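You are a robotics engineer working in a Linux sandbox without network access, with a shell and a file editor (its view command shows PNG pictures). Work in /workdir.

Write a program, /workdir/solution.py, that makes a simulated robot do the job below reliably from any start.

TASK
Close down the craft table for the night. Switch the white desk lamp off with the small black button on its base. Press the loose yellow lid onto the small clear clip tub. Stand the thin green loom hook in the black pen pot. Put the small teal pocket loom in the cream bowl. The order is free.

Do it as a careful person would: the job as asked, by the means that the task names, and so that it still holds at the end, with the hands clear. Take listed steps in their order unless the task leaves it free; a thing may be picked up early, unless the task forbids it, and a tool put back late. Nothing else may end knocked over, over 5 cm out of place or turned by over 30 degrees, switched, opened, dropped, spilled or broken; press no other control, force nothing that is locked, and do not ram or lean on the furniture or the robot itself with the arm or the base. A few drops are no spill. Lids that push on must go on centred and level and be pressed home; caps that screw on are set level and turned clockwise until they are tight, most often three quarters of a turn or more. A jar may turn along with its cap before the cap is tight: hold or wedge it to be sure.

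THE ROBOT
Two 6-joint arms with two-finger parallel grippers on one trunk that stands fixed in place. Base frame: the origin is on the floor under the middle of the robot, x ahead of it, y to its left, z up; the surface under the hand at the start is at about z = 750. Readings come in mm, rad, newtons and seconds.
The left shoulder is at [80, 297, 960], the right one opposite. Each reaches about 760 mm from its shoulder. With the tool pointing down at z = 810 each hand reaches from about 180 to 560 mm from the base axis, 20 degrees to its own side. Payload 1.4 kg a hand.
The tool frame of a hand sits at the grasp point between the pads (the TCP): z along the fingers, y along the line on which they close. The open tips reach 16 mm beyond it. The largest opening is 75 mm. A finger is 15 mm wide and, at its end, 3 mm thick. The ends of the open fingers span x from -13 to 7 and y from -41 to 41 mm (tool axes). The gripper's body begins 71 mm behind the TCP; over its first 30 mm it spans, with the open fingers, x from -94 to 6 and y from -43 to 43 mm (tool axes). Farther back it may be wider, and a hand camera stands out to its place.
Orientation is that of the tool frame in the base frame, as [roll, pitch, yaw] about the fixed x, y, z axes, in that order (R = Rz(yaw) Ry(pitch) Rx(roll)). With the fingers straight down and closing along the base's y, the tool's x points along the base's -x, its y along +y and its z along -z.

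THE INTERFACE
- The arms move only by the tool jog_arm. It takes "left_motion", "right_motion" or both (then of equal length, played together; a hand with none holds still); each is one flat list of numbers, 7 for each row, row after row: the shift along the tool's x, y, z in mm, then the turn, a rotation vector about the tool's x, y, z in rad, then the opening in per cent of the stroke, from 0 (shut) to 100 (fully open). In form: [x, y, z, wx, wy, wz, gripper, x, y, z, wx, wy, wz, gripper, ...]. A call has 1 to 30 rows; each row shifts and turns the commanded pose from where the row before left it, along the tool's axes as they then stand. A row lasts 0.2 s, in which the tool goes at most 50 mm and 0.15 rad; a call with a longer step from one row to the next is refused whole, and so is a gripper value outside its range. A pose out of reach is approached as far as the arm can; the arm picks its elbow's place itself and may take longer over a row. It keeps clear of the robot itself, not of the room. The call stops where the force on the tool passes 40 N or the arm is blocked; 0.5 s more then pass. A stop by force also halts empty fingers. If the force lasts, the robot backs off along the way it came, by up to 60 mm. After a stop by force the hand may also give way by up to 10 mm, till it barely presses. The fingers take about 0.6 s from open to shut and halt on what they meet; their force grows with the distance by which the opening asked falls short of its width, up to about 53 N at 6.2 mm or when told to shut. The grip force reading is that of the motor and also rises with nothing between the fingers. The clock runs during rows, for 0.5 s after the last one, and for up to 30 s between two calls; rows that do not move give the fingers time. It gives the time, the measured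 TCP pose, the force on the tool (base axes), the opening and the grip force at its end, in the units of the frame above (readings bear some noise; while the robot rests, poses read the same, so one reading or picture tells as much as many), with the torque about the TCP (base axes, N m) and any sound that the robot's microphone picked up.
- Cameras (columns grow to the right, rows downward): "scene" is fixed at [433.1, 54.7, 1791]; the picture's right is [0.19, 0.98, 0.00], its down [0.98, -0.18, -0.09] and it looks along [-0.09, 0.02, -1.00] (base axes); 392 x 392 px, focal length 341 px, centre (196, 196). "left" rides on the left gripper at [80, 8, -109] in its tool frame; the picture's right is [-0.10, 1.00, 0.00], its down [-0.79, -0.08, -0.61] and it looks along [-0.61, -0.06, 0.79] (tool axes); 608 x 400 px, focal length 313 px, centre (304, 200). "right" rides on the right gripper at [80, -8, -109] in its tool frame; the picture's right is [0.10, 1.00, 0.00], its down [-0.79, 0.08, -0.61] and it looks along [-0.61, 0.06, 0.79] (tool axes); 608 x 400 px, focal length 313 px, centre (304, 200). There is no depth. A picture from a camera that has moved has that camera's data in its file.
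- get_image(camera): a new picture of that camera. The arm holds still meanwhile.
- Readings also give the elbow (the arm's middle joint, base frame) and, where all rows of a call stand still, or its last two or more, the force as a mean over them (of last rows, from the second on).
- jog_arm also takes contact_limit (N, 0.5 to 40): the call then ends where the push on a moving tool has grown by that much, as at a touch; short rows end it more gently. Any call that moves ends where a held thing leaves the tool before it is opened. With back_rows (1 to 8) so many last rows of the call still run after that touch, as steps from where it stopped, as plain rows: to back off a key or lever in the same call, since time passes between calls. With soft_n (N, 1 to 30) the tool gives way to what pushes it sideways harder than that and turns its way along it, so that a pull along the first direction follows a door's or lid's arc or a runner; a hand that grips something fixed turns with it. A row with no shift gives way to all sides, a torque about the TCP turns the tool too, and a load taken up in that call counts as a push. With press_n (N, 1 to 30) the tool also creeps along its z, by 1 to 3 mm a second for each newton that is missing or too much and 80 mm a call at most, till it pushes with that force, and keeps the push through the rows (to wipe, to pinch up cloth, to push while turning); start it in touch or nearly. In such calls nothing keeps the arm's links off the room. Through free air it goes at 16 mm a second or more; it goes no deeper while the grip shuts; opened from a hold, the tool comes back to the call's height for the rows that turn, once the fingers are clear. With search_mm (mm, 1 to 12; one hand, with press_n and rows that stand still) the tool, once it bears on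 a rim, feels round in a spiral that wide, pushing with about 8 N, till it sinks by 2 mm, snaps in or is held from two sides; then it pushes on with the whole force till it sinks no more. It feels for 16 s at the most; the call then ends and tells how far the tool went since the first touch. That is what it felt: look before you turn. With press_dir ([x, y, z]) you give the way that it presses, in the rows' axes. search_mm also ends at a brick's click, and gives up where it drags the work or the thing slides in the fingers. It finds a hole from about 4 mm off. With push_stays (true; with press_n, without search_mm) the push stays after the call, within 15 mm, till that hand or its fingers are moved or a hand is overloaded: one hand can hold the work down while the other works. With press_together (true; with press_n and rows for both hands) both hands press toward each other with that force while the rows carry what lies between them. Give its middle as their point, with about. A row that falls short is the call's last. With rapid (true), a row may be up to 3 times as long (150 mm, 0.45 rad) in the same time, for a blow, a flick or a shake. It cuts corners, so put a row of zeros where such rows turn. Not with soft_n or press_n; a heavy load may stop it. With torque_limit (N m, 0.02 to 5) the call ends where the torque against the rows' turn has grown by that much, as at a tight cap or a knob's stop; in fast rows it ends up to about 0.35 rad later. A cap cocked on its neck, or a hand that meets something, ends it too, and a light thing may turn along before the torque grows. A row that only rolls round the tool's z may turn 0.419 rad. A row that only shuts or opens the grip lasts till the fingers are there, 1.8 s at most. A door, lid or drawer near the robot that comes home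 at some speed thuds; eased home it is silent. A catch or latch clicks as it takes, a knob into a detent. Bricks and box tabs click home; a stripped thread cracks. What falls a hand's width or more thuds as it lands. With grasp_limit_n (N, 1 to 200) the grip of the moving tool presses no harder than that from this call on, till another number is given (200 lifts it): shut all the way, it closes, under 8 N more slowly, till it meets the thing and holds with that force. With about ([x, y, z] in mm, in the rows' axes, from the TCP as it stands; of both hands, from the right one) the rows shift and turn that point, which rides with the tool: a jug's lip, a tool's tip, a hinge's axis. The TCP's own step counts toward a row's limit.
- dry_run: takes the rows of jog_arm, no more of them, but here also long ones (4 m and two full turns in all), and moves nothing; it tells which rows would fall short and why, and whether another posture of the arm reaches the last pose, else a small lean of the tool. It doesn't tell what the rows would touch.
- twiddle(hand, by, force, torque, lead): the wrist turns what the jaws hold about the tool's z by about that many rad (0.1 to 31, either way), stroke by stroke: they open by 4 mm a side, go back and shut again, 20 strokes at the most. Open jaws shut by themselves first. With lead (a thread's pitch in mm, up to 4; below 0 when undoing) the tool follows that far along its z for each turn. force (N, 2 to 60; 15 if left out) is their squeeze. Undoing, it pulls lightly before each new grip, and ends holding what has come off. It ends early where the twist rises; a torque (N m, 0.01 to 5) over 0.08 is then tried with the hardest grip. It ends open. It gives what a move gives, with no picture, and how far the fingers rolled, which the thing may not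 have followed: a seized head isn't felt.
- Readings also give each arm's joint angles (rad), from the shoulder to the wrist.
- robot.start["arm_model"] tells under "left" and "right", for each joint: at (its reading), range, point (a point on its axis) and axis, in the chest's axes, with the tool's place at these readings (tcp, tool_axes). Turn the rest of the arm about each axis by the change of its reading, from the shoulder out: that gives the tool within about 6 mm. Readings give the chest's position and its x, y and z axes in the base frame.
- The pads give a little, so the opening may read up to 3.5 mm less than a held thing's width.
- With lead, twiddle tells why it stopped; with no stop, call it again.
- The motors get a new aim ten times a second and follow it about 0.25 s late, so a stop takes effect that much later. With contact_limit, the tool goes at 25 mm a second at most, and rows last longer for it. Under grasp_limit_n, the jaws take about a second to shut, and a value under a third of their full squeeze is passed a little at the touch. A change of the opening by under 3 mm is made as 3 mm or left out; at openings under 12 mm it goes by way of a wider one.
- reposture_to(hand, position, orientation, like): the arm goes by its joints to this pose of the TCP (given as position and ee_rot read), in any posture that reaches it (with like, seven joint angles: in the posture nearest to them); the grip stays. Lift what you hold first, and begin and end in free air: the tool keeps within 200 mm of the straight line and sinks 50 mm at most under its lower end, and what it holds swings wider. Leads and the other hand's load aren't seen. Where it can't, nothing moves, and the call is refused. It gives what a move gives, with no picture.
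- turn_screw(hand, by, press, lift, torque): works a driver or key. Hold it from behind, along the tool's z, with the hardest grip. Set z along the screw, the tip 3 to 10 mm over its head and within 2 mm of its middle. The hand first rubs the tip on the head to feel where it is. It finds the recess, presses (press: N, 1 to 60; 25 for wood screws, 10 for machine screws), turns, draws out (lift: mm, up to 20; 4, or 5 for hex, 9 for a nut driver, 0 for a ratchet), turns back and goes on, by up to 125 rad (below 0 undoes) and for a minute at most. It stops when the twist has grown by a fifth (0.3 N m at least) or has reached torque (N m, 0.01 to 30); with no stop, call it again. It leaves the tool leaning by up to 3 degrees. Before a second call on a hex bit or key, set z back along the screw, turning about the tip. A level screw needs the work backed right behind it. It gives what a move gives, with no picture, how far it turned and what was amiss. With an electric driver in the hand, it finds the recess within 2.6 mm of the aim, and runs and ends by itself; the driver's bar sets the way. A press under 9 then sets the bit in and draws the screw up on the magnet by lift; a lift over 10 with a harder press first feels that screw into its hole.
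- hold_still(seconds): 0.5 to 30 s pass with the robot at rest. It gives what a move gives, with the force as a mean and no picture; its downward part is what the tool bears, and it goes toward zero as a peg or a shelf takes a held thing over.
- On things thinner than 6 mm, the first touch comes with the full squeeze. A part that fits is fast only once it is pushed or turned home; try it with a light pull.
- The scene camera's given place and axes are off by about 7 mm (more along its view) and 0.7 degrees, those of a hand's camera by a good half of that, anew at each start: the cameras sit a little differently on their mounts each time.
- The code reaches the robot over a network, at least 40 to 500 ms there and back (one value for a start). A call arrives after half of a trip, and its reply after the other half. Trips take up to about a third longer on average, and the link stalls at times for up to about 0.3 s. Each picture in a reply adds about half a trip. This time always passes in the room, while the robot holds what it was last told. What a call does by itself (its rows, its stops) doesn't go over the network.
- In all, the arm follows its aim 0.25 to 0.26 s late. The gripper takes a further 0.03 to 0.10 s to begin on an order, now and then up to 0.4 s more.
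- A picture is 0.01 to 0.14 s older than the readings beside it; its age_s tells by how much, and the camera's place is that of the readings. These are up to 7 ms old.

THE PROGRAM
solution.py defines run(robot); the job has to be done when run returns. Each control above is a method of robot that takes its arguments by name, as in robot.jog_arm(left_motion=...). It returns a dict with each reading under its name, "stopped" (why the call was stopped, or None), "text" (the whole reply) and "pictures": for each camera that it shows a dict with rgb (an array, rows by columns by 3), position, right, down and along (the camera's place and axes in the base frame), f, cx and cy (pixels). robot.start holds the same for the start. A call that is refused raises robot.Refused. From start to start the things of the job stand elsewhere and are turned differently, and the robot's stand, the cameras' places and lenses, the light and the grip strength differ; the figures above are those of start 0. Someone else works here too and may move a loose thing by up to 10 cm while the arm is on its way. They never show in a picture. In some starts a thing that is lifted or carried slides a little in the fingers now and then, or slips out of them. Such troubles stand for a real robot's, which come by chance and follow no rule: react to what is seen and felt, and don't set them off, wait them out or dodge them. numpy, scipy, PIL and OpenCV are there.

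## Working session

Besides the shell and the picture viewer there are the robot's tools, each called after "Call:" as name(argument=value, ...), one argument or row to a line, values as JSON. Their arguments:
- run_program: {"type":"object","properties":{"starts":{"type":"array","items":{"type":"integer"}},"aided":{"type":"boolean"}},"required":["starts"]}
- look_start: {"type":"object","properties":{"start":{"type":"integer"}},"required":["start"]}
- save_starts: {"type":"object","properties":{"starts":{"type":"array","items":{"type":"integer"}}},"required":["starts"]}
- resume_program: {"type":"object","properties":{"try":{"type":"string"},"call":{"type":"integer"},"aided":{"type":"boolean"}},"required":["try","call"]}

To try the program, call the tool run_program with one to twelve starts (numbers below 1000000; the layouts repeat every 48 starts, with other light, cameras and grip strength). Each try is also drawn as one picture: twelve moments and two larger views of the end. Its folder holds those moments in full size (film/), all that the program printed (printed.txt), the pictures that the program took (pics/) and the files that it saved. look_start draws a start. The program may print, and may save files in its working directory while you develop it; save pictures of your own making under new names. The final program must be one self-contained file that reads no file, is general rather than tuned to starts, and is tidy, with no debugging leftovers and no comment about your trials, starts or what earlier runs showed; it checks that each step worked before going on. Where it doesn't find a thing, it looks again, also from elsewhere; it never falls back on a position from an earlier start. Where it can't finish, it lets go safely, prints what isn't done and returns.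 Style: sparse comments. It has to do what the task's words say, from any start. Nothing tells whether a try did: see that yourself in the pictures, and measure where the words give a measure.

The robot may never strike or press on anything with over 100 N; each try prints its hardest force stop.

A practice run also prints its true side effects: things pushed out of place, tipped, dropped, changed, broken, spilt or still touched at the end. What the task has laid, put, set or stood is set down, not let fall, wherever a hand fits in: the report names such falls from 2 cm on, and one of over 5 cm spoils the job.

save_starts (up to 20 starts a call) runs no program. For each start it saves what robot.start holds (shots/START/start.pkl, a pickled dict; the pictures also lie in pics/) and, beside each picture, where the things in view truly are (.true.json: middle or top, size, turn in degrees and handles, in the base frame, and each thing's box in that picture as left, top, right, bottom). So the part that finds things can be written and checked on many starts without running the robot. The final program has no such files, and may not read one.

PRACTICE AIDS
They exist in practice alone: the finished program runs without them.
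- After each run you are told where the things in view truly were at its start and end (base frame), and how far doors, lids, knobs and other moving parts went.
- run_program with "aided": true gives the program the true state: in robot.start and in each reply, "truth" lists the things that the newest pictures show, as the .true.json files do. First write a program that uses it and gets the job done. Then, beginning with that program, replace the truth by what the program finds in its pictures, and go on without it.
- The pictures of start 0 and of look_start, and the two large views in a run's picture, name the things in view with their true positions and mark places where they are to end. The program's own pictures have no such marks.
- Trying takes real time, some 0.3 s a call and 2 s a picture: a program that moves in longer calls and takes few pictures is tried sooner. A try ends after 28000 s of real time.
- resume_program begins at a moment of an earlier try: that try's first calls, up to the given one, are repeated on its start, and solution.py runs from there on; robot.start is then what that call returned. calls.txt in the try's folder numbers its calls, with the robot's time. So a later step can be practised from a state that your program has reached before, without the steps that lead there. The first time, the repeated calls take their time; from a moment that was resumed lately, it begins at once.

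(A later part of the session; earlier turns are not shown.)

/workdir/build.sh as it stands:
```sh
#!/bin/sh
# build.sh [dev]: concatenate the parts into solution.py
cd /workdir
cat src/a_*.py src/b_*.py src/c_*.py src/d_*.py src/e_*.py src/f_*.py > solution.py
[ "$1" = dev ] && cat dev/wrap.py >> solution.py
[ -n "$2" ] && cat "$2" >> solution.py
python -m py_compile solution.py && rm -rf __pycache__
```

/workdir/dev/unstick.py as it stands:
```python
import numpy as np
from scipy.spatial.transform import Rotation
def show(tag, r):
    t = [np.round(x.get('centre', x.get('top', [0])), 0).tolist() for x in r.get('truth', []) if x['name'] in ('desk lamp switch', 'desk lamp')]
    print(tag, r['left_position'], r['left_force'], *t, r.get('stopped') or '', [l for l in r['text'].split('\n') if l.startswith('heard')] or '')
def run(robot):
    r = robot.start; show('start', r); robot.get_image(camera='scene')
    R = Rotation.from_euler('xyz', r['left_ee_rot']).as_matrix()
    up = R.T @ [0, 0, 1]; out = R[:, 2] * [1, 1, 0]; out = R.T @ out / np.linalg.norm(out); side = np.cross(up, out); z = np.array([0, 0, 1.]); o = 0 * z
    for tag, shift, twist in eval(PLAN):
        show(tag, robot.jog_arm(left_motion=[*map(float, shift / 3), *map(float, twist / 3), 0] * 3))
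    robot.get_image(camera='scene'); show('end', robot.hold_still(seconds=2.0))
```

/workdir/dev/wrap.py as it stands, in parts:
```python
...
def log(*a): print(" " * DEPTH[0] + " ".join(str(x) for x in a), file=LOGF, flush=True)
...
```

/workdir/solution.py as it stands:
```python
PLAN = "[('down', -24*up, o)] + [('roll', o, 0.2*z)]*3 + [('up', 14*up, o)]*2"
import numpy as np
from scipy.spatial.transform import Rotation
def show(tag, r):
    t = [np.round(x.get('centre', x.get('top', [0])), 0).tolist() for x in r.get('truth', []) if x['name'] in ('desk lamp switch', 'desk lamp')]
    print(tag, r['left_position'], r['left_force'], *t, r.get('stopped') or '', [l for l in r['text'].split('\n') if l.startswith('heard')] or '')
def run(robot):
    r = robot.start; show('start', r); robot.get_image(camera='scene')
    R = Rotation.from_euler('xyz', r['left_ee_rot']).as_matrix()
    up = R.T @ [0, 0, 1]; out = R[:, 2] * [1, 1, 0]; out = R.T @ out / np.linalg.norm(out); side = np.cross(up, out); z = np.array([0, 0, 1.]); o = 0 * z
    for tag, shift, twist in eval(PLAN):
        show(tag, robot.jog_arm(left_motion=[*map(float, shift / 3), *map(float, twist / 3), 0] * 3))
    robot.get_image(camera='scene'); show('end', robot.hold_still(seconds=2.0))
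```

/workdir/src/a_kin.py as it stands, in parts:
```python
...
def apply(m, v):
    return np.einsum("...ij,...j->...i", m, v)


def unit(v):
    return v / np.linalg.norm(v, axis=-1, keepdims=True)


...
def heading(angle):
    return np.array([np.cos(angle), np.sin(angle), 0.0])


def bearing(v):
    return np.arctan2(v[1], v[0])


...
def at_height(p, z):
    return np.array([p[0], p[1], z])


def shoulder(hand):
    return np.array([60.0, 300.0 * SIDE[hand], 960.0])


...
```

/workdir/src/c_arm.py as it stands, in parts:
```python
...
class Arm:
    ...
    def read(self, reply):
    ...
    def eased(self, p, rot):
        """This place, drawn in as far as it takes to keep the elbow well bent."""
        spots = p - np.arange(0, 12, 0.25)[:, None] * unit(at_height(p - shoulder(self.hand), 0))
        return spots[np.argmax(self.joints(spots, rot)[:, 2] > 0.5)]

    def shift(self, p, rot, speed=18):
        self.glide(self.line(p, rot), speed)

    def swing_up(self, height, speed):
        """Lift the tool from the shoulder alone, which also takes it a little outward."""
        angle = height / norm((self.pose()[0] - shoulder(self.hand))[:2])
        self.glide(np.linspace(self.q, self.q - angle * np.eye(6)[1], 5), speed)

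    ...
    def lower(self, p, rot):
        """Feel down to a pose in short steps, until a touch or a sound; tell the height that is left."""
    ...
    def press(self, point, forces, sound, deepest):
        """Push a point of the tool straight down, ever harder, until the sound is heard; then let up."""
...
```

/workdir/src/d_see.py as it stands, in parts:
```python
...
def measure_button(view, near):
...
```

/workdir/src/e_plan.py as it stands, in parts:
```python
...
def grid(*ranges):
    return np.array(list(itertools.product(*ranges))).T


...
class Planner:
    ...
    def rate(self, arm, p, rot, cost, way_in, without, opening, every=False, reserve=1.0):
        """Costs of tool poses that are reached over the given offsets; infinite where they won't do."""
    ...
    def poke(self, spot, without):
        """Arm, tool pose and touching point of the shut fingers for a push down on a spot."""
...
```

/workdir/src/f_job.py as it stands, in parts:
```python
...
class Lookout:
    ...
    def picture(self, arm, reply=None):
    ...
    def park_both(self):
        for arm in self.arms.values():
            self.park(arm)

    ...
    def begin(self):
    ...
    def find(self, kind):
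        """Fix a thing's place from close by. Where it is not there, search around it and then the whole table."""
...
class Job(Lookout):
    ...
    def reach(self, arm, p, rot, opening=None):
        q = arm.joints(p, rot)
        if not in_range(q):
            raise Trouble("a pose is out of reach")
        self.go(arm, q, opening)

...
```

```bash
cd /workdir; cat > dev/stuck.py <<'E'
import glob,re,sys
tot={}
for d in sorted(glob.glob('runs/0*')):
    try: L=open(d+'/log.txt').read().split('\n')
    except: continue
    pt=None
    for i,l in enumerate(L):
        if l.strip().startswith('poke('): pt=L[i+1]
        if l.strip().startswith('press(') and 'click' in l and pt:
            j=i+1
            while j<len(L) and not L[j].strip().startswith('=>'): j+=1
            mv=lambda m:[float(x) for x in re.findall(r'\[([^\]]*)\]',m)[0].split()]
            pre=[m for m in L[i:j] if 'mv#' in m]
            post=[m for m in L[j:j+5] if 'mv#' in m]
            if not pre or not post: continue
            kind='roll0' if abs(float(re.findall(r'\[([^\[\]]*)\]',pt)[-1].split()[0]))>4 else 'roll90'
            tot[kind]=tot.get(kind,0)+1
            lag=[int(x) for x in re.findall(r'lag \[([^\]]*)\]',post[0])[0].split()] if 'lag' in post[0] else [0]*6
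            dz=[round(mv(m)[2]-mv(pre[-1])[2],1) for m in post[:3]]
            if lag[1]<-25 or dz[0]<10: print(d[5:],kind,re.findall(r'z=\[([^\]]*)\]',pt)[0],dz,lag)
print(tot)
E
python dev/stuck.py | tail -70; mk() { (echo "PLAN = \"$1\""; cat dev/unstick.py) > solution.py; }; mk "[('down', -22*up, o)] + [('side', 6*side, o)]*4 + [('up', 12*up, o)]*2"
```

```text
010_start1 roll90  0.74 -0.2  -0.64 [1.9, 66.5] [0, 0, 0, 0, 0, 0]
010_start2 roll90  0.85 -0.19 -0.5  [4.1, 43.8] [0, 0, 0, 0, 0, 0]
010_start3 roll90  0.8  -0.32 -0.5  [9.5, 40.5] [0, 0, 0, 0, 0, 0]
010_start4 roll90  0.76  0.1  -0.64 [1.6, 53.9] [0, 0, 0, 0, 0, 0]
010_start7 roll0  0.82 -0.05 -0.57 [8.4, 48.6] [0, 0, 0, 0, 0, 0]
010_start9 roll0  0.68 -0.18 -0.71 [8.4, 56.2] [0, 0, 0, 0, 0, 0]
011_start1 roll90  0.74 -0.21 -0.64 [9.0, 48.3] [0, -14, -7, 15, -6, -6]
011_start4 roll90  0.76  0.1  -0.64 [8.5, 46.2] [1, -22, 4, -2, -6, -1]
013_start8 roll90  0.88  0.23 -0.42 [2.4, 4.4, 4.5] [0, -49, 14, 8, 14, 23]
017_start14 roll90  0.67 -0.22 -0.71 [20.1, 52.0] [3, -26, 18, -15, 0, 7]
018_start26 roll0  0.74 -0.18 -0.64 [20.7, 53.2] [2, -28, 21, -5, -3, -2]
018_start27 roll90  0.9  -0.14 -0.42 [10.8, 51.5] [-2, -26, 8, -3, -15, 5]
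026_start33 roll0  0.82  0.04 -0.57 [7.9, 48.8] [-1, -26, 3, -5, 4, -3]
029_start30 roll90  0.74 -0.21 -0.64 [7.4, 42.1] [3, -5, 3, 4, 2, 0]
030_start78 roll90  0.74 -0.21 -0.64 [4.8, 27.1, 44.5] [-2, -19, -2, 3, -2, -3]
032_start115 roll90  0.93  0.12 -0.34 [27.5, 45.3] [-1, -27, 12, -7, 1, 2]
032_start163 roll90  0.93  0.12 -0.34 [26.3, 45.6] [3, -26, 10, -9, -3, -1]
032_start163 roll90  0.93  0.12 -0.34 [27.3, 48.1] [-2, -34, 22, -15, -2, 1]
032_start163 roll90  0.93  0.12 -0.34 [27.0, 49.4, 23.0] [-3, -38, 34, -19, -6, -1]
032_start163 roll90  0.93  0.12 -0.34 [27.0, 47.9] [1, -27, 13, -8, -5, -1]
032_start163 roll90  0.93  0.12 -0.34 [27.0, 44.4, 206.9] [-1, -29, 12, -3, -2, 0]
032_start211 roll90  0.93  0.12 -0.34 [29.3, 42.9] [3, -36, 35, -22, -2, 2]
032_start211 roll90  0.93  0.12 -0.34 [28.0, 44.7] [1, -27, 14, -10, -1, 4]
032_start211 roll90  0.93  0.12 -0.34 [27.0, 43.5] [2, -46, 49, -30, 2, 3]
032_start211 roll90  0.93  0.12 -0.34 [24.8, 47.3, 199.7] [4, -47, 47, -24, 4, 1]
032_start48 roll0  0.76 -0.12 -0.64 [23.2, 65.5] [1, -27, 8, -7, -3, 2]
032_start48 roll0  0.76 -0.12 -0.64 [24.4, 66.2] [1, -28, 7, -8, -3, 2]
032_start48 roll0  0.76 -0.12 -0.64 [24.7, 64.5, 122.7] [-2, -35, 19, -15, 1, 0]
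033_start163 roll90  0.93  0.11 -0.34 [3.3, 6.8, 18.0] [-1, 0, -102, 51, -4, -10]
033_start171 roll90  0.9  -0.14 -0.42 [25.0, 53.9] [3, -27, 0, 2, 2, 1]
033_start259 roll90  0.93  0.11 -0.34 [3.8, 9.8, 54.9] [-5, -7, -85, 17, 3, -11]
033_start67 roll90  0.93  0.12 -0.34 [29.7, 47.0] [-1, -27, 23, -20, -1, -2]
033_start67 roll90  0.93  0.12 -0.34 [28.6, 47.6] [0, -33, 29, -16, -3, -1]
033_start67 roll90  0.93  0.12 -0.34 [26.2, 50.2, 199.0] [-3, -29, 18, -12, 0, -5]
034_start115 roll90  0.93  0.12 -0.34 [25.4, 53.3] [-2, -28, 12, -6, -1, -2]
034_start163 roll90  0.93  0.11 -0.34 [22.3, 49.9] [0, -36, 31, -20, -1, 0]
034_start163 roll90  0.93  0.11 -0.34 [23.4, 52.1] [-4, -44, 44, -32, -7, -1]
034_start163 roll90  0.93  0.11 -0.34 [29.2, 46.0] [-3, -29, 11, -7, -2, -2]
034_start211 roll90  0.93  0.12 -0.34 [27.8, 50.9] [-1, -27, 16, -13, 0, -2]
034_start259 roll90  0.93  0.12 -0.34 [24.4, 51.7] [-3, -27, 5, -4, -4, -3]
035_start79 roll90  0.86  0.09 -0.5  [24.4, 58.9] [1, -26, 7, -5, -1, 1]
037_start101 roll0  0.79 -0.2  -0.57 [22.8, 64.0] [0, -26, 6, -7, -2, 0]
037_start106 roll0  0.74 -0.19 -0.64 [27.4, 66.9] [0, -26, 13, -12, -1, -1]
037_start99 roll90  0.8  -0.32 -0.5  [2.7, 6.1, 9.2] [-2, -50, 0, -21, 7, -3]
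{'roll90': 106, 'roll0': 45}
```

Call:
resume_program(
  try="037_start99",
  call=61,
  aided=true,
)

```text
start 99: the program ran to its end; ended at 155 s after 10 calls; force stops 0; side effects: desk lamp switch is still touched; picture: runs/041_start99/film.png
truly, at the start (base frame, mm): desk lamp switch middle [720.0, 33.0, 772.0], slid to -0.0 (shut 0.0, open 2.0); clip tub middle [330.0, 194.0, 765.0], turned 122.0 degrees; spare loom hook middle [206.0, 19.0, 753.0], turned 91.0 degrees; pen pot top [326.0, 14.0, 754.0], turned -135.0 degrees; pocket loom middle [458.0, 22.0, 761.0], turned -9.0 degrees; sorting bowl top [249.0, -147.0, 757.0], turned -148.0 degrees; pencil middle [335.0, -17.0, 839.0], turned 106.0 degrees; pen middle [305.0, -5.0, 825.0], turned 47.0 degrees; pen middle [298.0, 20.0, 825.0], turned -15.0 degrees; pencil middle [317.0, 45.0, 839.0], turned -73.0 degrees; pen middle [353.0, 6.0, 825.0], turned 161.0 degrees; marker pen middle [339.0, 24.0, 821.0], turned -28.0 degrees; pen pot middle [326.0, 14.0, 799.0], turned -135.0 degrees; sorting bowl middle [249.0, -147.0, 769.0], turned -148.0 degrees; lid middle [540.0, 100.0, 755.0], turned -90.0 degrees
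truly, at the end (base frame, mm): desk lamp switch middle [718.0, 35.0, 774.0], slid to -0.0 (shut 0.0, open 2.0); clip tub middle [330.0, 194.0, 765.0], turned 122.0 degrees; spare loom hook middle [206.0, 19.0, 753.0], turned 91.0 degrees; pocket loom middle [458.0, 22.0, 761.0], turned -9.0 degrees; sorting bowl top [249.0, -147.0, 757.0], turned -148.0 degrees; desk lamp middle [712.0, 126.0, 977.0], turned -144.0 degrees; desk lamp cord middle [915.0, 40.0, 796.0]; desk lamp plug middle [988.0, 100.0, 880.0], turned -90.0 degrees; sorting bowl middle [249.0, -147.0, 769.0], turned -148.0 degrees; pen middle [353.0, 6.0, 825.0], turned 161.0 degrees; marker pen middle [339.0, 24.0, 821.0], turned -28.0 degrees; peg loom middle [660.0, -333.0, 761.0], turned 81.0 degrees; flame loom bracelet middle [727.0, -334.0, 756.0]; pencil middle [335.0, -17.0, 839.0], turned 106.0 degrees; pen pot middle [326.0, 14.0, 799.0], turned -135.0 degrees; loom hook middle [538.0, -492.0, 753.0], turned 48.0 degrees
truly, parts that move: desk lamp switch slides from 0 (shut) to 2 (open) mm: -0 at the start, -0 to 1 on the way, -0 at the end
start [713.5, 39.7, 777.5] [7.5, -3.0, -6.7] [719.0, 34.0, 772.0] [714.0, 120.0, 978.0]  
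down [714.3, 39.9, 775.9] [-13.3, 5.9, 1.9] [719.0, 34.0, 772.0] [714.0, 120.0, 978.0]  
side [715.0, 40.9, 776.4] [-1.9, -0.6, -0.6] [719.0, 34.0, 772.0] [714.0, 119.0, 978.0]  
side [715.1, 41.1, 776.2] [-4.5, -1.7, 0.9] [719.0, 34.0, 772.0] [714.0, 119.0, 978.0]  
side [715.5, 41.6, 775.9] [2.7, -6.7, -0.7] [719.0, 34.0, 772.0] [714.0, 119.0, 978.0]  
side [715.8, 42.3, 774.8] [-9.1, -0.4, 2.6] [719.0, 34.0, 771.0] [714.0, 119.0, 978.0]  ['heard: click']
up [715.5, 42.7, 776.8] [5.3, -7.3, -4.4] [719.0, 34.0, 772.0] [714.0, 119.0, 978.0]  
up [714.2, 44.0, 779.2] [11.0, -7.9, -8.3] [718.0, 35.0, 774.0] [712.0, 126.0, 977.0]  
end [714.1, 44.2, 778.8] [6.3, -5.6, -5.9] [718.0, 35.0, 773.0] [712.0, 126.0, 977.0]
```

```bash
cd /workdir; grep -A42 'measure_button' runs/013_start8/log.txt | head -50 | cut -c1-130; mk() { (echo "PLAN = \"$1\""; cat dev/unstick.py) > solution.py; }; mk "[('down', -20*up, o)] + [('fwd', 3*out, o)]*4 + [('up', 10*up, o)]*2"
```

```text
 measure_button(view, [ 767.48 -116.47    0.09]) #36
  => [ 767.71 -115.74    0.09] 0.1s
 mv#37 r t94 [ 753.9 -117.4  795.2] F [-8.9 -2.3  2.7] o0.0 g35 lag [-3 10  0  4 -2 -5]
 settle(right, [ 755.15 -119.    794.33], R(z=[ 0.88  0.23 -0.42]), 1.50) #37
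  mv#38 r t95 [ 755.  -118.9  794.2] F [-4.4 -1.1  4.4] o0.0 g34 lag [-3 11  3 -3 -4  2]
 lower(right, [ 755.15 -119.    785.33], R(z=[ 0.88  0.23 -0.42])) #38
  mv#39 r t96 [ 755.2 -119.   792.8] F [-8.  -2.6  3.4] o0.0 g34 lag [ -3  12   5 -15  -4   4]
  mv#40 r t98 [ 755.8 -119.4  792. ] F [-13.4  -3.    4.2] o0.0 g35 lag [-2 12  3 -6 -3  5]
  mv#41 r t99 [ 755.1 -118.6  790.8] F [1.8 0.8 0.8] o0.0 g34 lag [ 0 14 -1  6  0  5]
  mv#42 r t100 [ 754.7 -119.5  788.5] F [-1.2 -0.4  1.6] o0.0 g35 lag [ 0 17 -5  4  3  6]
  mv#43 r t101 [ 755.1 -118.3  785.7] F [-5.7 -1.1  2.6] o0.0 g35 lag [  1  14   3 -10   2   3]
  => 0.39 3.8s
 press(right, [-0.    2.97 15.7 ], [2, 4, 6, 9, 12], click) #43
  mv#44 r t102 [ 754.1 -118.8  780.6] F [2.5 0.1 0.5] o0.0 g34 lag [ 1 24 13 36 -2 22] >> None ['heard: click']
  mv#45 r t102 [ 754.  -117.6  781.8] F [2.7 0.9 0.1] o0.0 g34 lag [-2 14  3 -8 -2  9]
  => True 2.5s
 mv#46 r t104 [ 751.1 -119.8  784.2] F [15.   5.  -9.4] o0.0 g35 lag [  0 -49  14   8  14  23]
 settle(right, [ 755.15 -119.    809.33], R(z=[ 0.88  0.23 -0.42]), 8, 8) #46
  mv#47 r t106 [ 746.5 -118.8  786.2] F [ 20.5   5.5 -12. ] o0.0 g35 lag [  5 -61  -5 -33  43  43]
  mv#48 r t109 [ 745.6 -121.   786.3] F [ 10.5   1.7 -10. ] o0.0 g35 lag [  2 -72 -22 -89  40  42]
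  mv#49 r t111 [ 743.8 -127.1  781.1] F [-4.1 -0.5  0.6] o0.0 g35 lag [0 0 0 0 0 0] >> stopped in row 8 (right hand): the arm was 
  TROUBLE a move was cut short
 TROUBLE a move was cut short
recover() #49
 set_grip(right, 10.00) #49
  mv#50 r t112 [ 745.1 -126.1  784.3] F [ 3.7  1.8 -1.8] o9.9 g1 lag [ 0  2 -4 18  2 -6]
 mv#51 r t114 [ 746.3 -124.6  840.4] F [ 4.8  2.7 -1.8] o9.9 g0 lag [  0  -9 -11  39  14  -4]
lamp_is_off() #51
 survey_scene() #51
  mv#52 r t119 [ 247.5 -369.4  983.1] F [ 6.1 -0.2  3. ] o9.9 g0 lag [ 34 -18 -12  39  18  51]
  => view 3.3s
 FIT [[1.   1.01 1.02 1.03], [0.91 1.   1.01 1.02], 192]
 => False 3.4s
switch_off() #53
 find(lamp) #53
  inspect(lamp, [ 820.78 -111.86]) #53
   look(lamp, [ 820.78 -111.86], []) #53
    mv#54 r t125 [ 693.9 -149.4  880.7] F [-12.   -4.3   1.2] o75.0 g0 lag [ 10  31 -32  20  23  -6]
    pic 18 right ties 5 slack [ 0.1  0.1 -0.6  0.4 -0.2 -0.7]
    => [view] 4.2s
   measure([view], lamp, [ 820.78 -111.86]) #55
    => [ 759.7  -116.33    0.13] 0.1s
   => True 4.3s
--
 measure_button(view, [ 759.7  -116.33    0.13]) #57
  => [ 759.45 -115.99    0.13] 0.0s
 mv#58 r t130 [ 746.7 -114.9  793.9] F [-11.7  -3.2   3.2] o0.0 g39 lag [ -2  19 -11  26  12 -14]
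 settle(right, [ 747.73 -119.07  795.42], R(z=[ 0.84  0.22 -0.5 ]), 1.50) #58
  mv#59 r t132 [ 747.4 -118.1  794.6] F [ 3.9  1.6 -1.3] o0.0 g40 lag [-4 -5  2 26  8 -9]
 lower(right, [ 747.73 -119.07  786.42], R(z=[ 0.84  0.22 -0.5 ])) #59
```

Call:
resume_program(
  try="037_start99",
  call=61,
  aided=true,
)

```text
start 99: the program ran to its end; ended at 155 s after 10 calls; force stops 0; side effects: desk lamp switch is still touched; picture: runs/042_start99/film.png
truly, at the start (base frame, mm): desk lamp switch middle [720.0, 33.0, 772.0], slid to -0.0 (shut 0.0, open 2.0); clip tub middle [330.0, 194.0, 765.0], turned 122.0 degrees; spare loom hook middle [206.0, 19.0, 753.0], turned 91.0 degrees; pen pot top [326.0, 14.0, 754.0], turned -135.0 degrees; pocket loom middle [458.0, 22.0, 761.0], turned -9.0 degrees; sorting bowl top [249.0, -147.0, 757.0], turned -148.0 degrees; pencil middle [335.0, -17.0, 839.0], turned 106.0 degrees; pen middle [305.0, -5.0, 825.0], turned 47.0 degrees; pen middle [298.0, 20.0, 825.0], turned -15.0 degrees; pencil middle [317.0, 45.0, 839.0], turned -73.0 degrees; pen middle [353.0, 6.0, 825.0], turned 161.0 degrees; marker pen middle [339.0, 24.0, 821.0], turned -28.0 degrees; pen pot middle [326.0, 14.0, 799.0], turned -135.0 degrees; sorting bowl middle [249.0, -147.0, 769.0], turned -148.0 degrees; lid middle [540.0, 100.0, 755.0], turned -90.0 degrees
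truly, at the end (base frame, mm): desk lamp switch middle [721.0, 33.0, 772.0], slid to 0.0 (shut 0.0, open 2.0); clip tub middle [330.0, 194.0, 765.0], turned 122.0 degrees; spare loom hook middle [206.0, 19.0, 753.0], turned 91.0 degrees; pocket loom middle [458.0, 22.0, 761.0], turned -9.0 degrees; sorting bowl top [249.0, -147.0, 757.0], turned -148.0 degrees; desk lamp middle [714.0, 119.0, 978.0], turned -143.0 degrees; desk lamp cord middle [918.0, 41.0, 793.0]; desk lamp plug middle [988.0, 100.0, 880.0], turned -90.0 degrees; sorting bowl middle [249.0, -147.0, 769.0], turned -148.0 degrees; pen middle [353.0, 6.0, 825.0], turned 161.0 degrees; marker pen middle [339.0, 24.0, 821.0], turned -28.0 degrees; peg loom middle [660.0, -333.0, 761.0], turned 81.0 degrees; flame loom bracelet middle [727.0, -334.0, 756.0]; pencil middle [335.0, -17.0, 839.0], turned 106.0 degrees; pen pot middle [326.0, 14.0, 799.0], turned -135.0 degrees; rainbow loom bracelet middle [750.0, -351.0, 753.0]
truly, parts that move: desk lamp switch slides from 0 (shut) to 2 (open) mm: -0 at the start, -0 to 2 on the way, 0 at the end
start [713.5, 39.7, 777.5] [7.5, -3.0, -6.7] [719.0, 34.0, 772.0] [714.0, 120.0, 978.0]  
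down [714.2, 40.0, 776.1] [-12.2, 5.6, 1.3] [719.0, 34.0, 772.0] [714.0, 120.0, 978.0]  
fwd [715.1, 40.2, 775.4] [-21.3, 10.3, 5.2] [719.0, 34.0, 771.0] [714.0, 119.0, 978.0]  
fwd [715.6, 40.0, 774.7] [-15.0, 7.2, 4.2] [719.0, 34.0, 770.0] [714.0, 119.0, 978.0]  ['heard: click']
fwd [716.4, 39.5, 774.9] [-19.0, 7.3, 5.5] [720.0, 33.0, 770.0] [714.0, 119.0, 978.0]  
fwd [717.3, 39.2, 774.9] [-20.6, 8.0, 8.2] [720.0, 33.0, 770.0] [714.0, 119.0, 978.0]  
up [717.1, 39.2, 775.9] [-5.2, 0.7, 1.1] [720.0, 33.0, 770.0] [714.0, 119.0, 978.0]  
up [717.0, 39.5, 777.9] [4.1, -3.3, -2.1] [721.0, 33.0, 772.0] [714.0, 119.0, 978.0]  
end [717.0, 39.5, 778.0] [3.8, -3.1, -2.1] [721.0, 33.0, 772.0] [714.0, 119.0, 978.0]
```

```bash
cd /workdir; cat dev/x_b.py; sed -n '/^class Planner/,/def poke/p' src/e_plan.py
```

```text
def _run(robot):
    job = Job(robot); job.begin(); out = []
    for i in range(5):
        ok = guarded(job.switch_off) is not False
        if not ok: job.recover()
        out.append((ok, sum(a.heard.count("click") for a in job.arms.values()), job.where["lamp"][:2].round(1).tolist()))
        for a in job.arms.values(): a.heard = ""
    job.park_both(); print(out)
class Planner:
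    """Chooses arms and holds that are in reach and clear of the other things."""

    HOME = {"lid": "tub", "loom": "bowl", "hook": "pot"}

    def __init__(self, room, where):
        self.room, self.where, self.tried = room, where, []

    def rate(self, arm, p, rot, cost, way_in, without, opening, every=False, reserve=1.0):
        """Costs of tool poses that are reached over the given offsets; infinite where they won't do."""
        q = arm.joints(p + way_in, rot)
        near_limit = np.maximum(0, 0.3 - np.minimum(q - LOW, HIGH - q)).sum(axis=-1).max(axis=0)
        stretched = np.maximum(0, 0.9 - q[..., 2]).max(axis=0)
        cost = cost + 3 * near_limit + 2 * stretched + 0.05 * norm(q[0, :, 4:] - [np.pi / 2, 0]) ** 2
        usable = np.flatnonzero(in_range(q, 0.042 + 0.018 * reserve).all(axis=0))
        usable, result = usable[np.argsort(cost[usable])], np.full(len(p), np.inf)
        for first in range(0, len(usable), 24):
            group = usable[first:first + 24]
            if not every and cost[group[0]] > result.min():
                break
            gap = self.room.clearance(arm, q[:, group], ("arm", "clutter", *without), opening, EMPTY).min(axis=0)
            result[group] = np.where(gap > 2 * reserve, cost[group] + 5 / np.clip(gap, 2, 12) - 5 / 12, np.inf)
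        return result

    def on_table(self, arm, hold, poses, every=False):
        p, rot = hold.tool(*poses[:2])
        way_in = np.array([0 * p, 25 * UP + 0 * p, 12 * UP - 55 * rot[..., 2]])
        return self.rate(arm, p, rot, poses[2] + hold.cost, way_in, [hold.kind], hold.opening, every)

    def at_home(self, arm, hold, like=None, reserve=1.0):
        """Cost and tool pose of the best way to bring a held thing to its place, if possible turned like this."""
        *poses, cost = goals(hold.kind, self.where)
        p, rot = hold.tool(*poses)
        if like is not None:
            cost = cost + 8 * norm(log_rot(rot @ like.T))
        way_in = np.array([0, 30, 145 if hold.kind == "hook" else 45])[:, None, None] * UP
        without, opening = [hold.kind, self.HOME[hold.kind]], min(hold.width + 10, STROKE)
        cost = self.rate(arm, p, rot, cost, way_in, without, opening, reserve=reserve)
        return cost.min(), p[cost.argmin()], rot[cost.argmin()]

    def fetch(self, kind, spots):
        """Arm, hold and choice of its lying poses, and a pose on the table if the thing has to go there first."""
        ways = [(arm, hold) for arm in self.room.arms.values() for hold in holds(kind)]
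        picks = [self.on_table(arm, hold, lying(hold, self.where[kind])) for arm, hold in ways]
        first = np.array([costs.min() + self.tried.count((kind, i)) for i, costs in enumerate(picks)])
        last = np.array([self.at_home(arm, hold)[0] for arm, hold in ways])
        best, cost, stop = (first + last).argmin(), (first + last).min(), None
        if cost > 3 and spots is not None and len(spots):
            p = np.repeat(spots, 12, axis=0)
            stops = p, turn(2, np.tile(YAWS[::2], len(spots))), norm(p[:, :2] - self.where[kind][:2]) / 800
            if kind == "hook":
                stops = p - HOOK_LENGTH / 2 * stops[1][..., 0], *stops[1:]
            useful = (first <= np.sort(first)[7]) & (first < np.inf) | (last <= np.sort(last)[7]) & (last < np.inf)
            between = np.array([self.on_table(arm, hold, stops, True) if use else np.full(len(p), np.inf)
                                for (arm, hold), use in zip(ways, useful)])
            there, onward = first[:, None] + between, last[:, None] + between
            total = 0.5 * there.min(axis=0) + onward.min(axis=0) + 1
            if total.min() < cost:
                i = total.argmin()
                best, cost, stop = there[:, i].argmin(), total[i], (stops[0][i], stops[1][i])
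        if cost == np.inf:
            raise Trouble(f"the {kind} cannot be brought to its place")
        self.tried.append((kind, best))
        return *ways[best], picks[best].argmin(), stop

    def poke(self, spot, without):
```

```bash
cd /workdir; cat > dev/x_s.py <<'E'
def poke2(self, spot, rolls):
    found = []
    for arm in self.room.arms.values():
        yaw, tilt, roll = DEG * grid(range(-30, 31, 15), range(0, 76, 5), rolls)
        outward = bearing(spot - shoulder(arm.hand))
        rot = aim(outward + yaw, tilt, roll)
        lowest = np.exp(-rot[:, 2] @ SHUT_TIP.T)
        point = lowest @ SHUT_TIP / lowest.sum(axis=1, keepdims=True)
        p = spot - apply(rot, point)
        way_in = np.array([0 * p - 3.5 * heading(outward), 12 * UP - 55 * rot[..., 2]])
        cost = self.rate(arm, p, rot, 0.5 * tilt ** 2 + np.abs(yaw) + 0.2 * np.abs(roll), way_in, ["lamp"], 0)
        i = cost.argmin(); found.append((cost.min(), arm, p[i], rot[i], point[i], np.degrees([tilt[i], roll[i]]).round()))
    return min(found, key=lambda entry: entry[0])
def _run(robot):
    job = Job(robot); job.begin(); job.find("lamp"); dice = np.random.default_rng(1)
    for rolls in CONFIGS:
        cost, arm, p, rot, point, info = poke2(job.planner, at_height(job.where["lamp"], BUTTON_TOP), rolls)
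        if cost == np.inf: print(rolls, "no"); continue
        hover = p + 12 * UP - 55 * rot[:, 2]
        job.reach(arm, hover, rot, 0)
        button = measure_button(job.picture(arm), job.where["lamp"])
        outward = unit(at_height(rot[:, 2], 0))
        p = p + at_height(button - job.where["lamp"], 0) + np.interp(-rot[2, 2], (0.35, 0.6), (0.5, 2.5)) * outward
        out = ""
        for i in range(COUNT):
            off = np.r_[dice.uniform(-2, 2, 2), 0]; goal = arm.eased(p + off, rot)
            arm.shift(arm.eased(goal + 12 * UP + 3.5 * outward, rot), rot, 12)
            arm.lower(goal + 1.5 * UP, None)
            arm.press(point, FORCES, "never", BUTTON_TOP - 7); low = arm.point(point)
            arm.swing_up(28, 6); rise = arm.point(point)[2] - low[2]
            log("PRESS", info, low - at_height(button, BUTTON_TOP), arm.heard.count("click"), "rise %.1f" % rise)
            out += str(arm.heard.count("click"))
            if rise < 10: print(info, out, "STUCK", low - at_height(button, BUTTON_TOP), rise); arm.swing_up(-20, 6); return
            if arm.point(point)[2] < BUTTON_TOP + 16: arm.swing_up(28, 6)
        print(info, out)
        arm.shift(hover + 15 * UP, rot, 12)
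    job.park_both()
CONFIGS = [(-45, 45, -60, 60), (-90, 90)]; COUNT = 14; FORCES = (1.5, 3, 5, 7)
E
./build.sh dev dev/x_s.py
```

```text
(no output)
```

Call:
run_program(
  starts=[99,8,27,31],
  aided=true,
)

```text
start 99: the program ran to its end; ended at 395 s after 247 calls; force stops 0; side effects: desk lamp switch is still touched; picture: runs/043_start99/film.png
truly, at the start (base frame, mm): desk lamp switch middle [720.0, 33.0, 772.0], slid to -0.0 (shut 0.0, open 2.0); clip tub middle [330.0, 194.0, 765.0], turned 122.0 degrees; spare loom hook middle [206.0, 19.0, 753.0], turned 91.0 degrees; pen pot top [326.0, 14.0, 754.0], turned -135.0 degrees; pocket loom middle [458.0, 22.0, 761.0], turned -9.0 degrees; sorting bowl top [249.0, -147.0, 757.0], turned -148.0 degrees; pencil middle [335.0, -17.0, 839.0], turned 106.0 degrees; pen middle [305.0, -5.0, 825.0], turned 47.0 degrees; pen middle [298.0, 20.0, 825.0], turned -15.0 degrees; pencil middle [317.0, 45.0, 839.0], turned -73.0 degrees; pen middle [353.0, 6.0, 825.0], turned 161.0 degrees; marker pen middle [339.0, 24.0, 821.0], turned -28.0 degrees; pen pot middle [326.0, 14.0, 799.0], turned -135.0 degrees; sorting bowl middle [249.0, -147.0, 769.0], turned -148.0 degrees; lid middle [540.0, 100.0, 755.0], turned -90.0 degrees
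truly, at the end (base frame, mm): desk lamp switch middle [719.0, 34.0, 772.0], slid to -0.0 (shut 0.0, open 2.0); clip tub middle [330.0, 194.0, 765.0], turned 122.0 degrees; spare loom hook middle [206.0, 19.0, 753.0], turned 91.0 degrees; pocket loom middle [458.0, 22.0, 761.0], turned -9.0 degrees; sorting bowl top [249.0, -147.0, 757.0], turned -148.0 degrees; desk lamp middle [713.0, 120.0, 978.0], turned -144.0 degrees; desk lamp cord middle [915.0, 40.0, 795.0]; desk lamp plug middle [988.0, 100.0, 880.0], turned -90.0 degrees; sorting bowl middle [249.0, -147.0, 769.0], turned -148.0 degrees; pen middle [353.0, 6.0, 825.0], turned 161.0 degrees; marker pen middle [339.0, 24.0, 821.0], turned -28.0 degrees; peg loom middle [660.0, -333.0, 761.0], turned 81.0 degrees; flame loom bracelet middle [727.0, -334.0, 756.0]; pencil middle [335.0, -17.0, 839.0], turned 106.0 degrees; pen pot middle [326.0, 14.0, 799.0], turned -135.0 degrees; loom hook middle [538.0, -492.0, 753.0], turned 48.0 degrees
truly, parts that move: desk lamp switch slides from 0 (shut) to 2 (open) mm: -0 at the start, -0 to 2 on the way, -0 at the end
[65. 45.] 11111111111111
[60. 90.] 1111 STUCK [ 1.2  2.9 -1.8] 2.5064716000697445

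start 8: the program ran to its end; ended at 306 s after 219 calls; force stops 0; side effects: desk lamp switch is still touched; picture: runs/043_start8/film.png
truly, at the start (base frame, mm): desk lamp switch middle [770.0, -117.0, 772.0], slid to -0.0 (shut 0.0, open 2.0); clip tub middle [505.0, 114.0, 765.0], turned 59.0 degrees; spare loom hook middle [329.0, -16.0, 753.0], turned 4.0 degrees; pen pot top [256.0, -162.0, 754.0], turned -141.0 degrees; pocket loom middle [441.0, -195.0, 761.0], turned -116.0 degrees; sorting bowl top [364.0, -438.0, 757.0], turned -104.0 degrees; pencil middle [261.0, -194.0, 839.0], turned 100.0 degrees; pencil middle [251.0, -131.0, 839.0], turned -79.0 degrees; pen middle [282.0, -173.0, 825.0], turned 155.0 degrees; pen middle [233.0, -179.0, 825.0], turned 41.0 degrees; marker pen middle [270.0, -153.0, 821.0], turned -35.0 degrees; pen middle [229.0, -153.0, 825.0], turned -21.0 degrees; pen pot middle [256.0, -162.0, 799.0], turned -141.0 degrees; sorting bowl middle [364.0, -438.0, 769.0], turned -104.0 degrees; band drawer middle [392.0, -220.0, 651.0], slid to 0.0 (shut 0.0, open 280.0); lid middle [590.0, -50.0, 755.0], turned -90.0 degrees
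truly, at the end (base frame, mm): desk lamp switch middle [770.0, -117.0, 772.0], slid to -0.0 (shut 0.0, open 2.0); clip tub middle [505.0, 114.0, 765.0], turned 59.0 degrees; spare loom hook middle [329.0, -16.0, 753.0], turned 4.0 degrees; pen pot top [256.0, -162.0, 754.0], turned -141.0 degrees; pocket loom middle [441.0, -195.0, 761.0], turned -116.0 degrees; sorting bowl top [364.0, -438.0, 757.0], turned -104.0 degrees; desk lamp middle [764.0, -31.0, 978.0], turned -143.0 degrees; lid middle [590.0, -50.0, 755.0], turned -90.0 degrees; desk lamp cord middle [967.0, -110.0, 794.0]; desk lamp plug middle [1038.0, -50.0, 880.0], turned -90.0 degrees; peg loom middle [710.0, -483.0, 761.0], turned 81.0 degrees; flame loom bracelet middle [777.0, -484.0, 756.0]; band drawer middle [392.0, -220.0, 651.0], slid to 0.0 (shut 0.0, open 280.0)
truly, parts that move: desk lamp switch slides from 0 (shut) to 2 (open) mm: -0 at the start, -0 to 2 on the way, -0 at the end; band drawer slides from 0 (shut) to 280 (open) mm: 0 at the start, 0 to 0 on the way, 0 at the end
[ 70. -60.] 11111110001111 STUCK [-0.6 -0.8 -3.7] 2.7411587714732377

start 27: the program ran to its end; ended at 418 s after 266 calls; force stops 0; side effects: desk lamp switch is still touched; picture: runs/043_start27/film.png
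truly, at the start (base frame, mm): desk lamp switch middle [770.0, 184.0, 772.0], slid to -0.0 (shut 0.0, open 2.0); clip tub middle [488.0, 369.0, 765.0], turned -146.0 degrees; spare loom hook middle [286.0, 207.0, 753.0], turned -76.0 degrees; pen pot top [276.0, 3.0, 754.0], turned -160.0 degrees; pocket loom middle [396.0, 26.0, 761.0], turned 138.0 degrees; sorting bowl top [377.0, -137.0, 757.0], turned 112.0 degrees; pencil middle [271.0, -29.0, 839.0], turned 81.0 degrees; pen middle [249.0, -6.0, 825.0], turned 22.0 degrees; pen middle [297.0, -16.0, 825.0], turned 136.0 degrees; pencil middle [281.0, 35.0, 839.0], turned -97.0 degrees; pen middle [253.0, 20.0, 825.0], turned -40.0 degrees; marker pen middle [292.0, 7.0, 821.0], turned -53.0 degrees; pen pot middle [276.0, 3.0, 799.0], turned -160.0 degrees; sorting bowl middle [377.0, -137.0, 769.0], turned 112.0 degrees; lid middle [590.0, 250.0, 755.0], turned -90.0 degrees
truly, at the end (base frame, mm): desk lamp switch middle [769.0, 184.0, 772.0], slid to -0.0 (shut 0.0, open 2.0); clip tub middle [488.0, 369.0, 765.0], turned -146.0 degrees; pen pot top [276.0, 3.0, 754.0], turned -160.0 degrees; pocket loom middle [396.0, 26.0, 761.0], turned 138.0 degrees; sorting bowl top [377.0, -137.0, 757.0], turned 112.0 degrees; desk lamp middle [764.0, 269.0, 978.0], turned -144.0 degrees; lid middle [590.0, 250.0, 755.0], turned -90.0 degrees; desk lamp cord middle [966.0, 190.0, 794.0]; desk lamp plug middle [1038.0, 250.0, 880.0], turned -90.0 degrees; kitchen scale middle [350.0, -550.0, 759.0], turned -90.0 degrees; kitchen scale tare button middle [264.0, -605.0, 769.0], slid to -0.0 (shut 0.0, open 2.0); sorting bowl middle [377.0, -137.0, 769.0], turned 112.0 degrees; pencil middle [271.0, -29.0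, 839.0], turned 81.0 degrees; peg loom middle [710.0, -183.0, 761.0], turned 81.0 degrees; flame loom bracelet middle [778.0, -184.0, 756.0]; pen middle [297.0, -16.0, 825.0], turned 136.0 degrees
truly, parts that move: desk lamp switch slides from 0 (shut) to 2 (open) mm: -0 at the start, -0 to 2 on the way, -0 at the end; band drawer slides from 0 (shut) to 280 (open) mm: 0 at the start, 0 to 0 on the way, 0 at the end; kitchen scale tare button slides from 0 (shut) to 2 (open) mm: -0 at the start, -0 to -0 on the way, -0 at the end
[ 70. -60.] 00000100001000
[ 65. -90.] 1111111 STUCK [ 1.   1.6 -2.7] 1.2892788087707459

start 31: the program ran to its end; ended at 340 s after 232 calls; force stops 0; side effects: desk lamp switch is still touched; picture: runs/043_start31/film.png
truly, at the start (base frame, mm): desk lamp switch middle [768.0, 392.0, 772.0], slid to -0.0 (shut 0.0, open 2.0); clip tub middle [382.0, 325.0, 765.0], turned 39.0 degrees; spare loom hook middle [401.0, 94.0, 753.0], turned 78.0 degrees; pen pot top [479.0, -21.0, 754.0], turned -142.0 degrees; pocket loom middle [623.0, 155.0, 761.0], turned 101.0 degrees; sorting bowl top [610.0, -134.0, 757.0], turned -49.0 degrees; pen middle [452.0, -11.0, 825.0], turned -22.0 degrees; pen middle [457.0, -38.0, 825.0], turned 40.0 degrees; pencil middle [474.0, 10.0, 839.0], turned -80.0 degrees; pencil middle [484.0, -53.0, 839.0], turned 99.0 degrees; marker pen middle [494.0, -12.0, 821.0], turned -35.0 degrees; pen middle [505.0, -32.0, 825.0], turned 154.0 degrees; pen pot middle [479.0, -21.0, 799.0], turned -142.0 degrees; box lid middle [360.0, 757.0, 957.0], turned -37.0 degrees; gift box middle [360.0, 757.0, 908.0], turned -37.0 degrees; top right chest drawer middle [333.0, 809.0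, 735.0], slid to 0.0 (shut 0.0, open 343.0)
truly, at the end (base frame, mm): desk lamp switch middle [767.0, 391.0, 772.0], slid to -0.0 (shut 0.0, open 2.0); spare loom hook middle [401.0, 94.0, 753.0], turned 78.0 degrees; pen pot top [479.0, -21.0, 754.0], turned -142.0 degrees; pocket loom middle [623.0, 155.0, 761.0], turned 101.0 degrees; sorting bowl top [610.0, -134.0, 757.0], turned -49.0 degrees; desk lamp middle [703.0, 448.0, 978.0], turned -99.0 degrees; lid middle [594.0, 311.0, 755.0], turned -45.0 degrees; desk lamp cord middle [901.0, 534.0, 795.0]; peg loom middle [985.0, 91.0, 761.0], turned 126.0 degrees; flame loom bracelet middle [1033.0, 137.0, 756.0]; rainbow loom bracelet middle [1061.0, 142.0, 753.0]; thick loom bracelet middle [1077.0, 153.0, 763.0]; band drawer middle [574.0, 51.0, 651.0], slid to 0.0 (shut 0.0, open 280.0); pencil middle [484.0, -53.0, 839.0], turned 99.0 degrees; pen middle [457.0, -38.0, 825.0], turned 40.0 degrees; pen middle [452.0, -11.0, 825.0], turned -22.0 degrees
truly, parts that move: desk lamp switch slides from 0 (shut) to 2 (open) mm: -0 at the start, -0 to 2 on the way, -0 at the end; top right chest drawer slides from 0 (shut) to 343 (open) mm: 0 at the start, 0 to 0 on the way, 0 at the end; band drawer slides from 0 (shut) to 280 (open) mm: 0 at the start, 0 to 0 on the way, 0 at the end
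[65. 45.] 11111111111111
[60. 90.] 1 STUCK [-1.5  3.3 -0.4] 1.4202925549840302
```

```bash
cd /workdir; for s in 99 8 27 31; do echo $s; grep PRESS runs/043_start$s/log.txt | cut -c7- | tr -s ' ' | paste -sd'|' | sed 's/rise//g' ; done; grep -B14 -m2 PRESS runs/043_start27/log.txt | cut -c1-120
```

```text
99
[65. 45.] [3.3 1.9 3.9] 1  16.8|[65. 45.] [1.5 0.3 3.6] 1  15.8|[65. 45.] [ 1. -0.1 2.9] 1  14.2|[65. 45.] [ 2.1 -0.5 3.6] 1  14.8|[65. 45.] [ 3.7 -3.1 2.3] 1  14.0|[65. 45.] [ 4.4 -1.4 1.5] 1  19.3|[65. 45.] [ 1.3 -1. 3.6] 1  14.9|[65. 45.] [-0.1 -0.5 1.7] 1  13.4|[65. 45.] [-0.3 0.2 2. ] 1  17.9|[65. 45.] [ 1.8 -3. 3.3] 1  13.6|[65. 45.] [ 3.7 -1.2 1.9] 1  18.6|[65. 45.] [ 2.3 -0.1 2.6] 1  15.7|[65. 45.] [ 3.7 -0.1 1.9] 1  14.0|[65. 45.] [-0.4 -1.1 -1.4] 1  23.7|[60. 90.] [ 4. -1.3 3.2] 1  18.6|[60. 90.] [ 3.2 -3.9 2.2] 1  13.5|[60. 90.] [ 3.4 -0.8 3.9] 1  14.1|[60. 90.] [ 1.2 2.9 -1.8] 1  2.5
8
[ 70. -60.] [1.9 2.6 3. ] 1  13.2|[ 70. -60.] [-5.6 0.2 -7.2] 1  25.0|[ 70. -60.] [-4. -4.8 -6.2] 1  23.1|[ 70. -60.] [2.1 0.1 0.1] 1  14.3|[ 70. -60.] [-1.8 -6.3 -3.4] 1  13.0|[ 70. -60.] [ 1.7 -0.7 2.9] 1  11.8|[ 70. -60.] [-4. -3.1 -6.4] 1  22.4|[ 70. -60.] [-4.2 -2.4 -5.7] 0  25.3|[ 70. -60.] [-5. -1.5 -6.5] 0  19.9|[ 70. -60.] [-7.4 -3.7 -6.9] 0  22.3|[ 70. -60.] [1.8 0. 2. ] 1  13.9|[ 70. -60.] [0.7 0.1 2.4] 1  14.2|[ 70. -60.] [3.9 2.3 3. ] 1  12.1|[ 70. -60.] [-0.6 -0.8 -3.7] 1  2.7
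27
[ 70. -60.] [-3.2 1.3 -7.1] 0  22.3|[ 70. -60.] [-2.8 2.7 -4.5] 0  29.4|[ 70. -60.] [-2.6 0.2 -4.8] 0  20.7|[ 70. -60.] [-2.3 1.5 -6.3] 0  21.2|[ 70. -60.] [-4.9 -2.6 -6.6] 0  20.5|[ 70. -60.] [-1.9 -2. -7.3] 1  32.0|[ 70. -60.] [-4.3 2.7 -7.6] 0  28.5|[ 70. -60.] [-4.8 -1.3 -7.4] 0  25.8|[ 70. -60.] [-6.4 0. -7.9] 0  24.2|[ 70. -60.] [-4. -0.9 -6.7] 0  28.8|[ 70. -60.] [-1.3 -2.7 -7.4] 1  29.0|[ 70. -60.] [-1.3 2.4 -5.1] 0  25.8|[ 70. -60.] [-1.8 1.4 -7.2] 0  21.2|[ 70. -60.] [-3.7 -0.4 -7.7] 0  26.9|[ 65. -90.] [-0.7 1.8 -0.3] 1  17.1|[ 65. -90.] [ 2.2 -2.5 0.5] 1  18.1|[ 65. -90.] [0.6 0.9 0. ] 1  19.0|[ 65. -90.] [ 2.7 0.9 -0.2] 1  17.7|[ 65. -90.] [-0.9 0.4 0.7] 1  11.9|[ 65. -90.] [ 1.3 -1.1 0.2] 1  18.2|[ 65. -90.] [ 1. 1.6 -2.7] 1  1.3
31
[65. 45.] [ 1.7 2.3 -0.6] 1  18.7|[65. 45.] [ 0.1 1.7 -0.8] 1  16.8|[65. 45.] [-1.8 2.1 0.7] 1  15.0|[65. 45.] [ 5.6 -0.1 1.4] 1  18.4|[65. 45.] [ 1.4 -2.2 -0.2] 1  20.0|[65. 45.] [ 1.6 1. -0.7] 1  18.0|[65. 45.] [0.3 1.3 0.3] 1  20.2|[65. 45.] [2. 1.4 1.9] 1  14.1|[65. 45.] [ 1.5 -1.1 0.6] 1  15.6|[65. 45.] [ 1.4 -0.2 -0.4] 1  19.3|[65. 45.] [ 3.1 -1. -0.7] 1  18.8|[65. 45.] [ 3.1 0.3 -1.1] 1  28.0|[65. 45.] [4. 3.4 0.8] 1  18.3|[65. 45.] [ 1.9 -0.4 -1.6] 1  19.9|[60. 90.] [-1.5 3.3 -0.4] 1  1.4
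 => [781.15 183.98   0.08] 0.0s
mv#38 l t102 [772.9 195.2 796.8] F [-6.8  1.2  2.4] o0.0 g44 lag [  4  16 -12  12   8   6]
lower(left, [770.02 192.6  787.79], None) #38
 mv#39 l t103 [770.3 193.5 793.1] F [ 3.5  0.5 -0.3] o0.0 g44 lag [ 5  6 -5  9 -4  3]
 mv#40 l t104 [768.7 193.4 789. ] F [-1.8  0.3  2.3] o0.0 g44 lag [ 6 17 -6  2 -1  2]
 mv#41 l t105 [769.8 191.3 789.5] F [-7.9  1.   3.5] o0.0 g44 lag [  3  16 -14  -7   3   2]
 mv#42 l t107 [771.2 193.  790.3] F [-7.4  1.1  2.7] o0.0 g44 lag [-1 16 -7 -9  2  1]
 mv#43 l t108 [768.4 193.3 786.7] F [2.  0.6 1.8] o0.0 g44 lag [  2  21 -10   7   1   1]
 => -1.05 4.4s
press(left, [ 7.49  2.95 15.7 ], [1.50, 3, 5, 7], never, 768.00) #43
 mv#44 l t109 [765.5 193.6 777.9] F [-6.2 -0.2  3.9] o0.0 g44 lag [ 2 25 -2 27  4 -6]
 mv#45 l t110 [766.6 192.2 779.7] F [-5.6 -0.3  2.5] o0.0 g44 lag [ 0 10 -4 -3 -1  0]
 => False 2.1s
mv#46 l t112 [771.9 192.  801.6] F [ 2.3 -0.2 -1.9] o0.0 g44 lag [  3 -18 -10   7   2  -2]
PRESS [ 70. -60.] [-3.2  1.3 -7.1] 0 rise 22.3
--
 mv#50 l t118 [769.8 190.9 798.4] F [ 3.1 -1.  -4.6] o0.0 g44 lag [ -3 -17   2   8  -5  -7]
 mv#51 l t120 [768.2 192.7 794.9] F [-1.9 -0.1 -1.2] o0.0 g44 lag [-2 -7  1  1 -2 -7]
 mv#52 l t121 [768.1 192.9 794.4] F [-8.9  0.5  4.4] o0.0 g44 lag [-2 18 -7 -4  2 -3]
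 mv#53 l t122 [769.4 193.8 794.9] F [-11.    0.1   2.8] o0.0 g44 lag [ 0 19 -8 -8  0 -3]
 mv#54 l t124 [768.8 193.4 794.3] F [ 6.7 -1.3 -0.9] o0.0 g44 lag [ 5 21 -4  3  3 -3]
 mv#55 l t125 [768.1 192.3 792. ] F [-1.5  0.6  1.5] o0.0 g44 lag [ 4 20 -5  5  4 -3]
 mv#56 l t126 [767.4 192.1 790. ] F [ 3.3 -0.2  0.3] o0.0 g44 lag [  2  21 -15   0   4  -2]
 mv#57 l t127 [768.3 193.4 788. ] F [-6.   0.3  2. ] o0.0 g44 lag [ 3 16 -7 -5  9 -2]
 => 0.17 8.9s
press(left, [ 7.49  2.95 15.7 ], [1.50, 3, 5, 7], never, 768.00) #57
 mv#58 l t128 [764.9 193.7 778. ] F [-2.8  0.9  1.9] o0.0 g44 lag [ 1 21 -3 13  3 -8]
 mv#59 l t129 [767.  193.4 782.2] F [ 1.6 -1.  -0.4] o0.0 g44 lag [ 1  9 -9 -6 -1 -1]
 => False 1.8s
mv#60 l t132 [774.9 193.2 811.1] F [15.4 -0.3 -5.7] o0.0 g44 lag [  2 -18  -4   0   5  -2]
PRESS [ 70. -60.] [-2.8  2.7 -4.5] 0 rise 29.4
```

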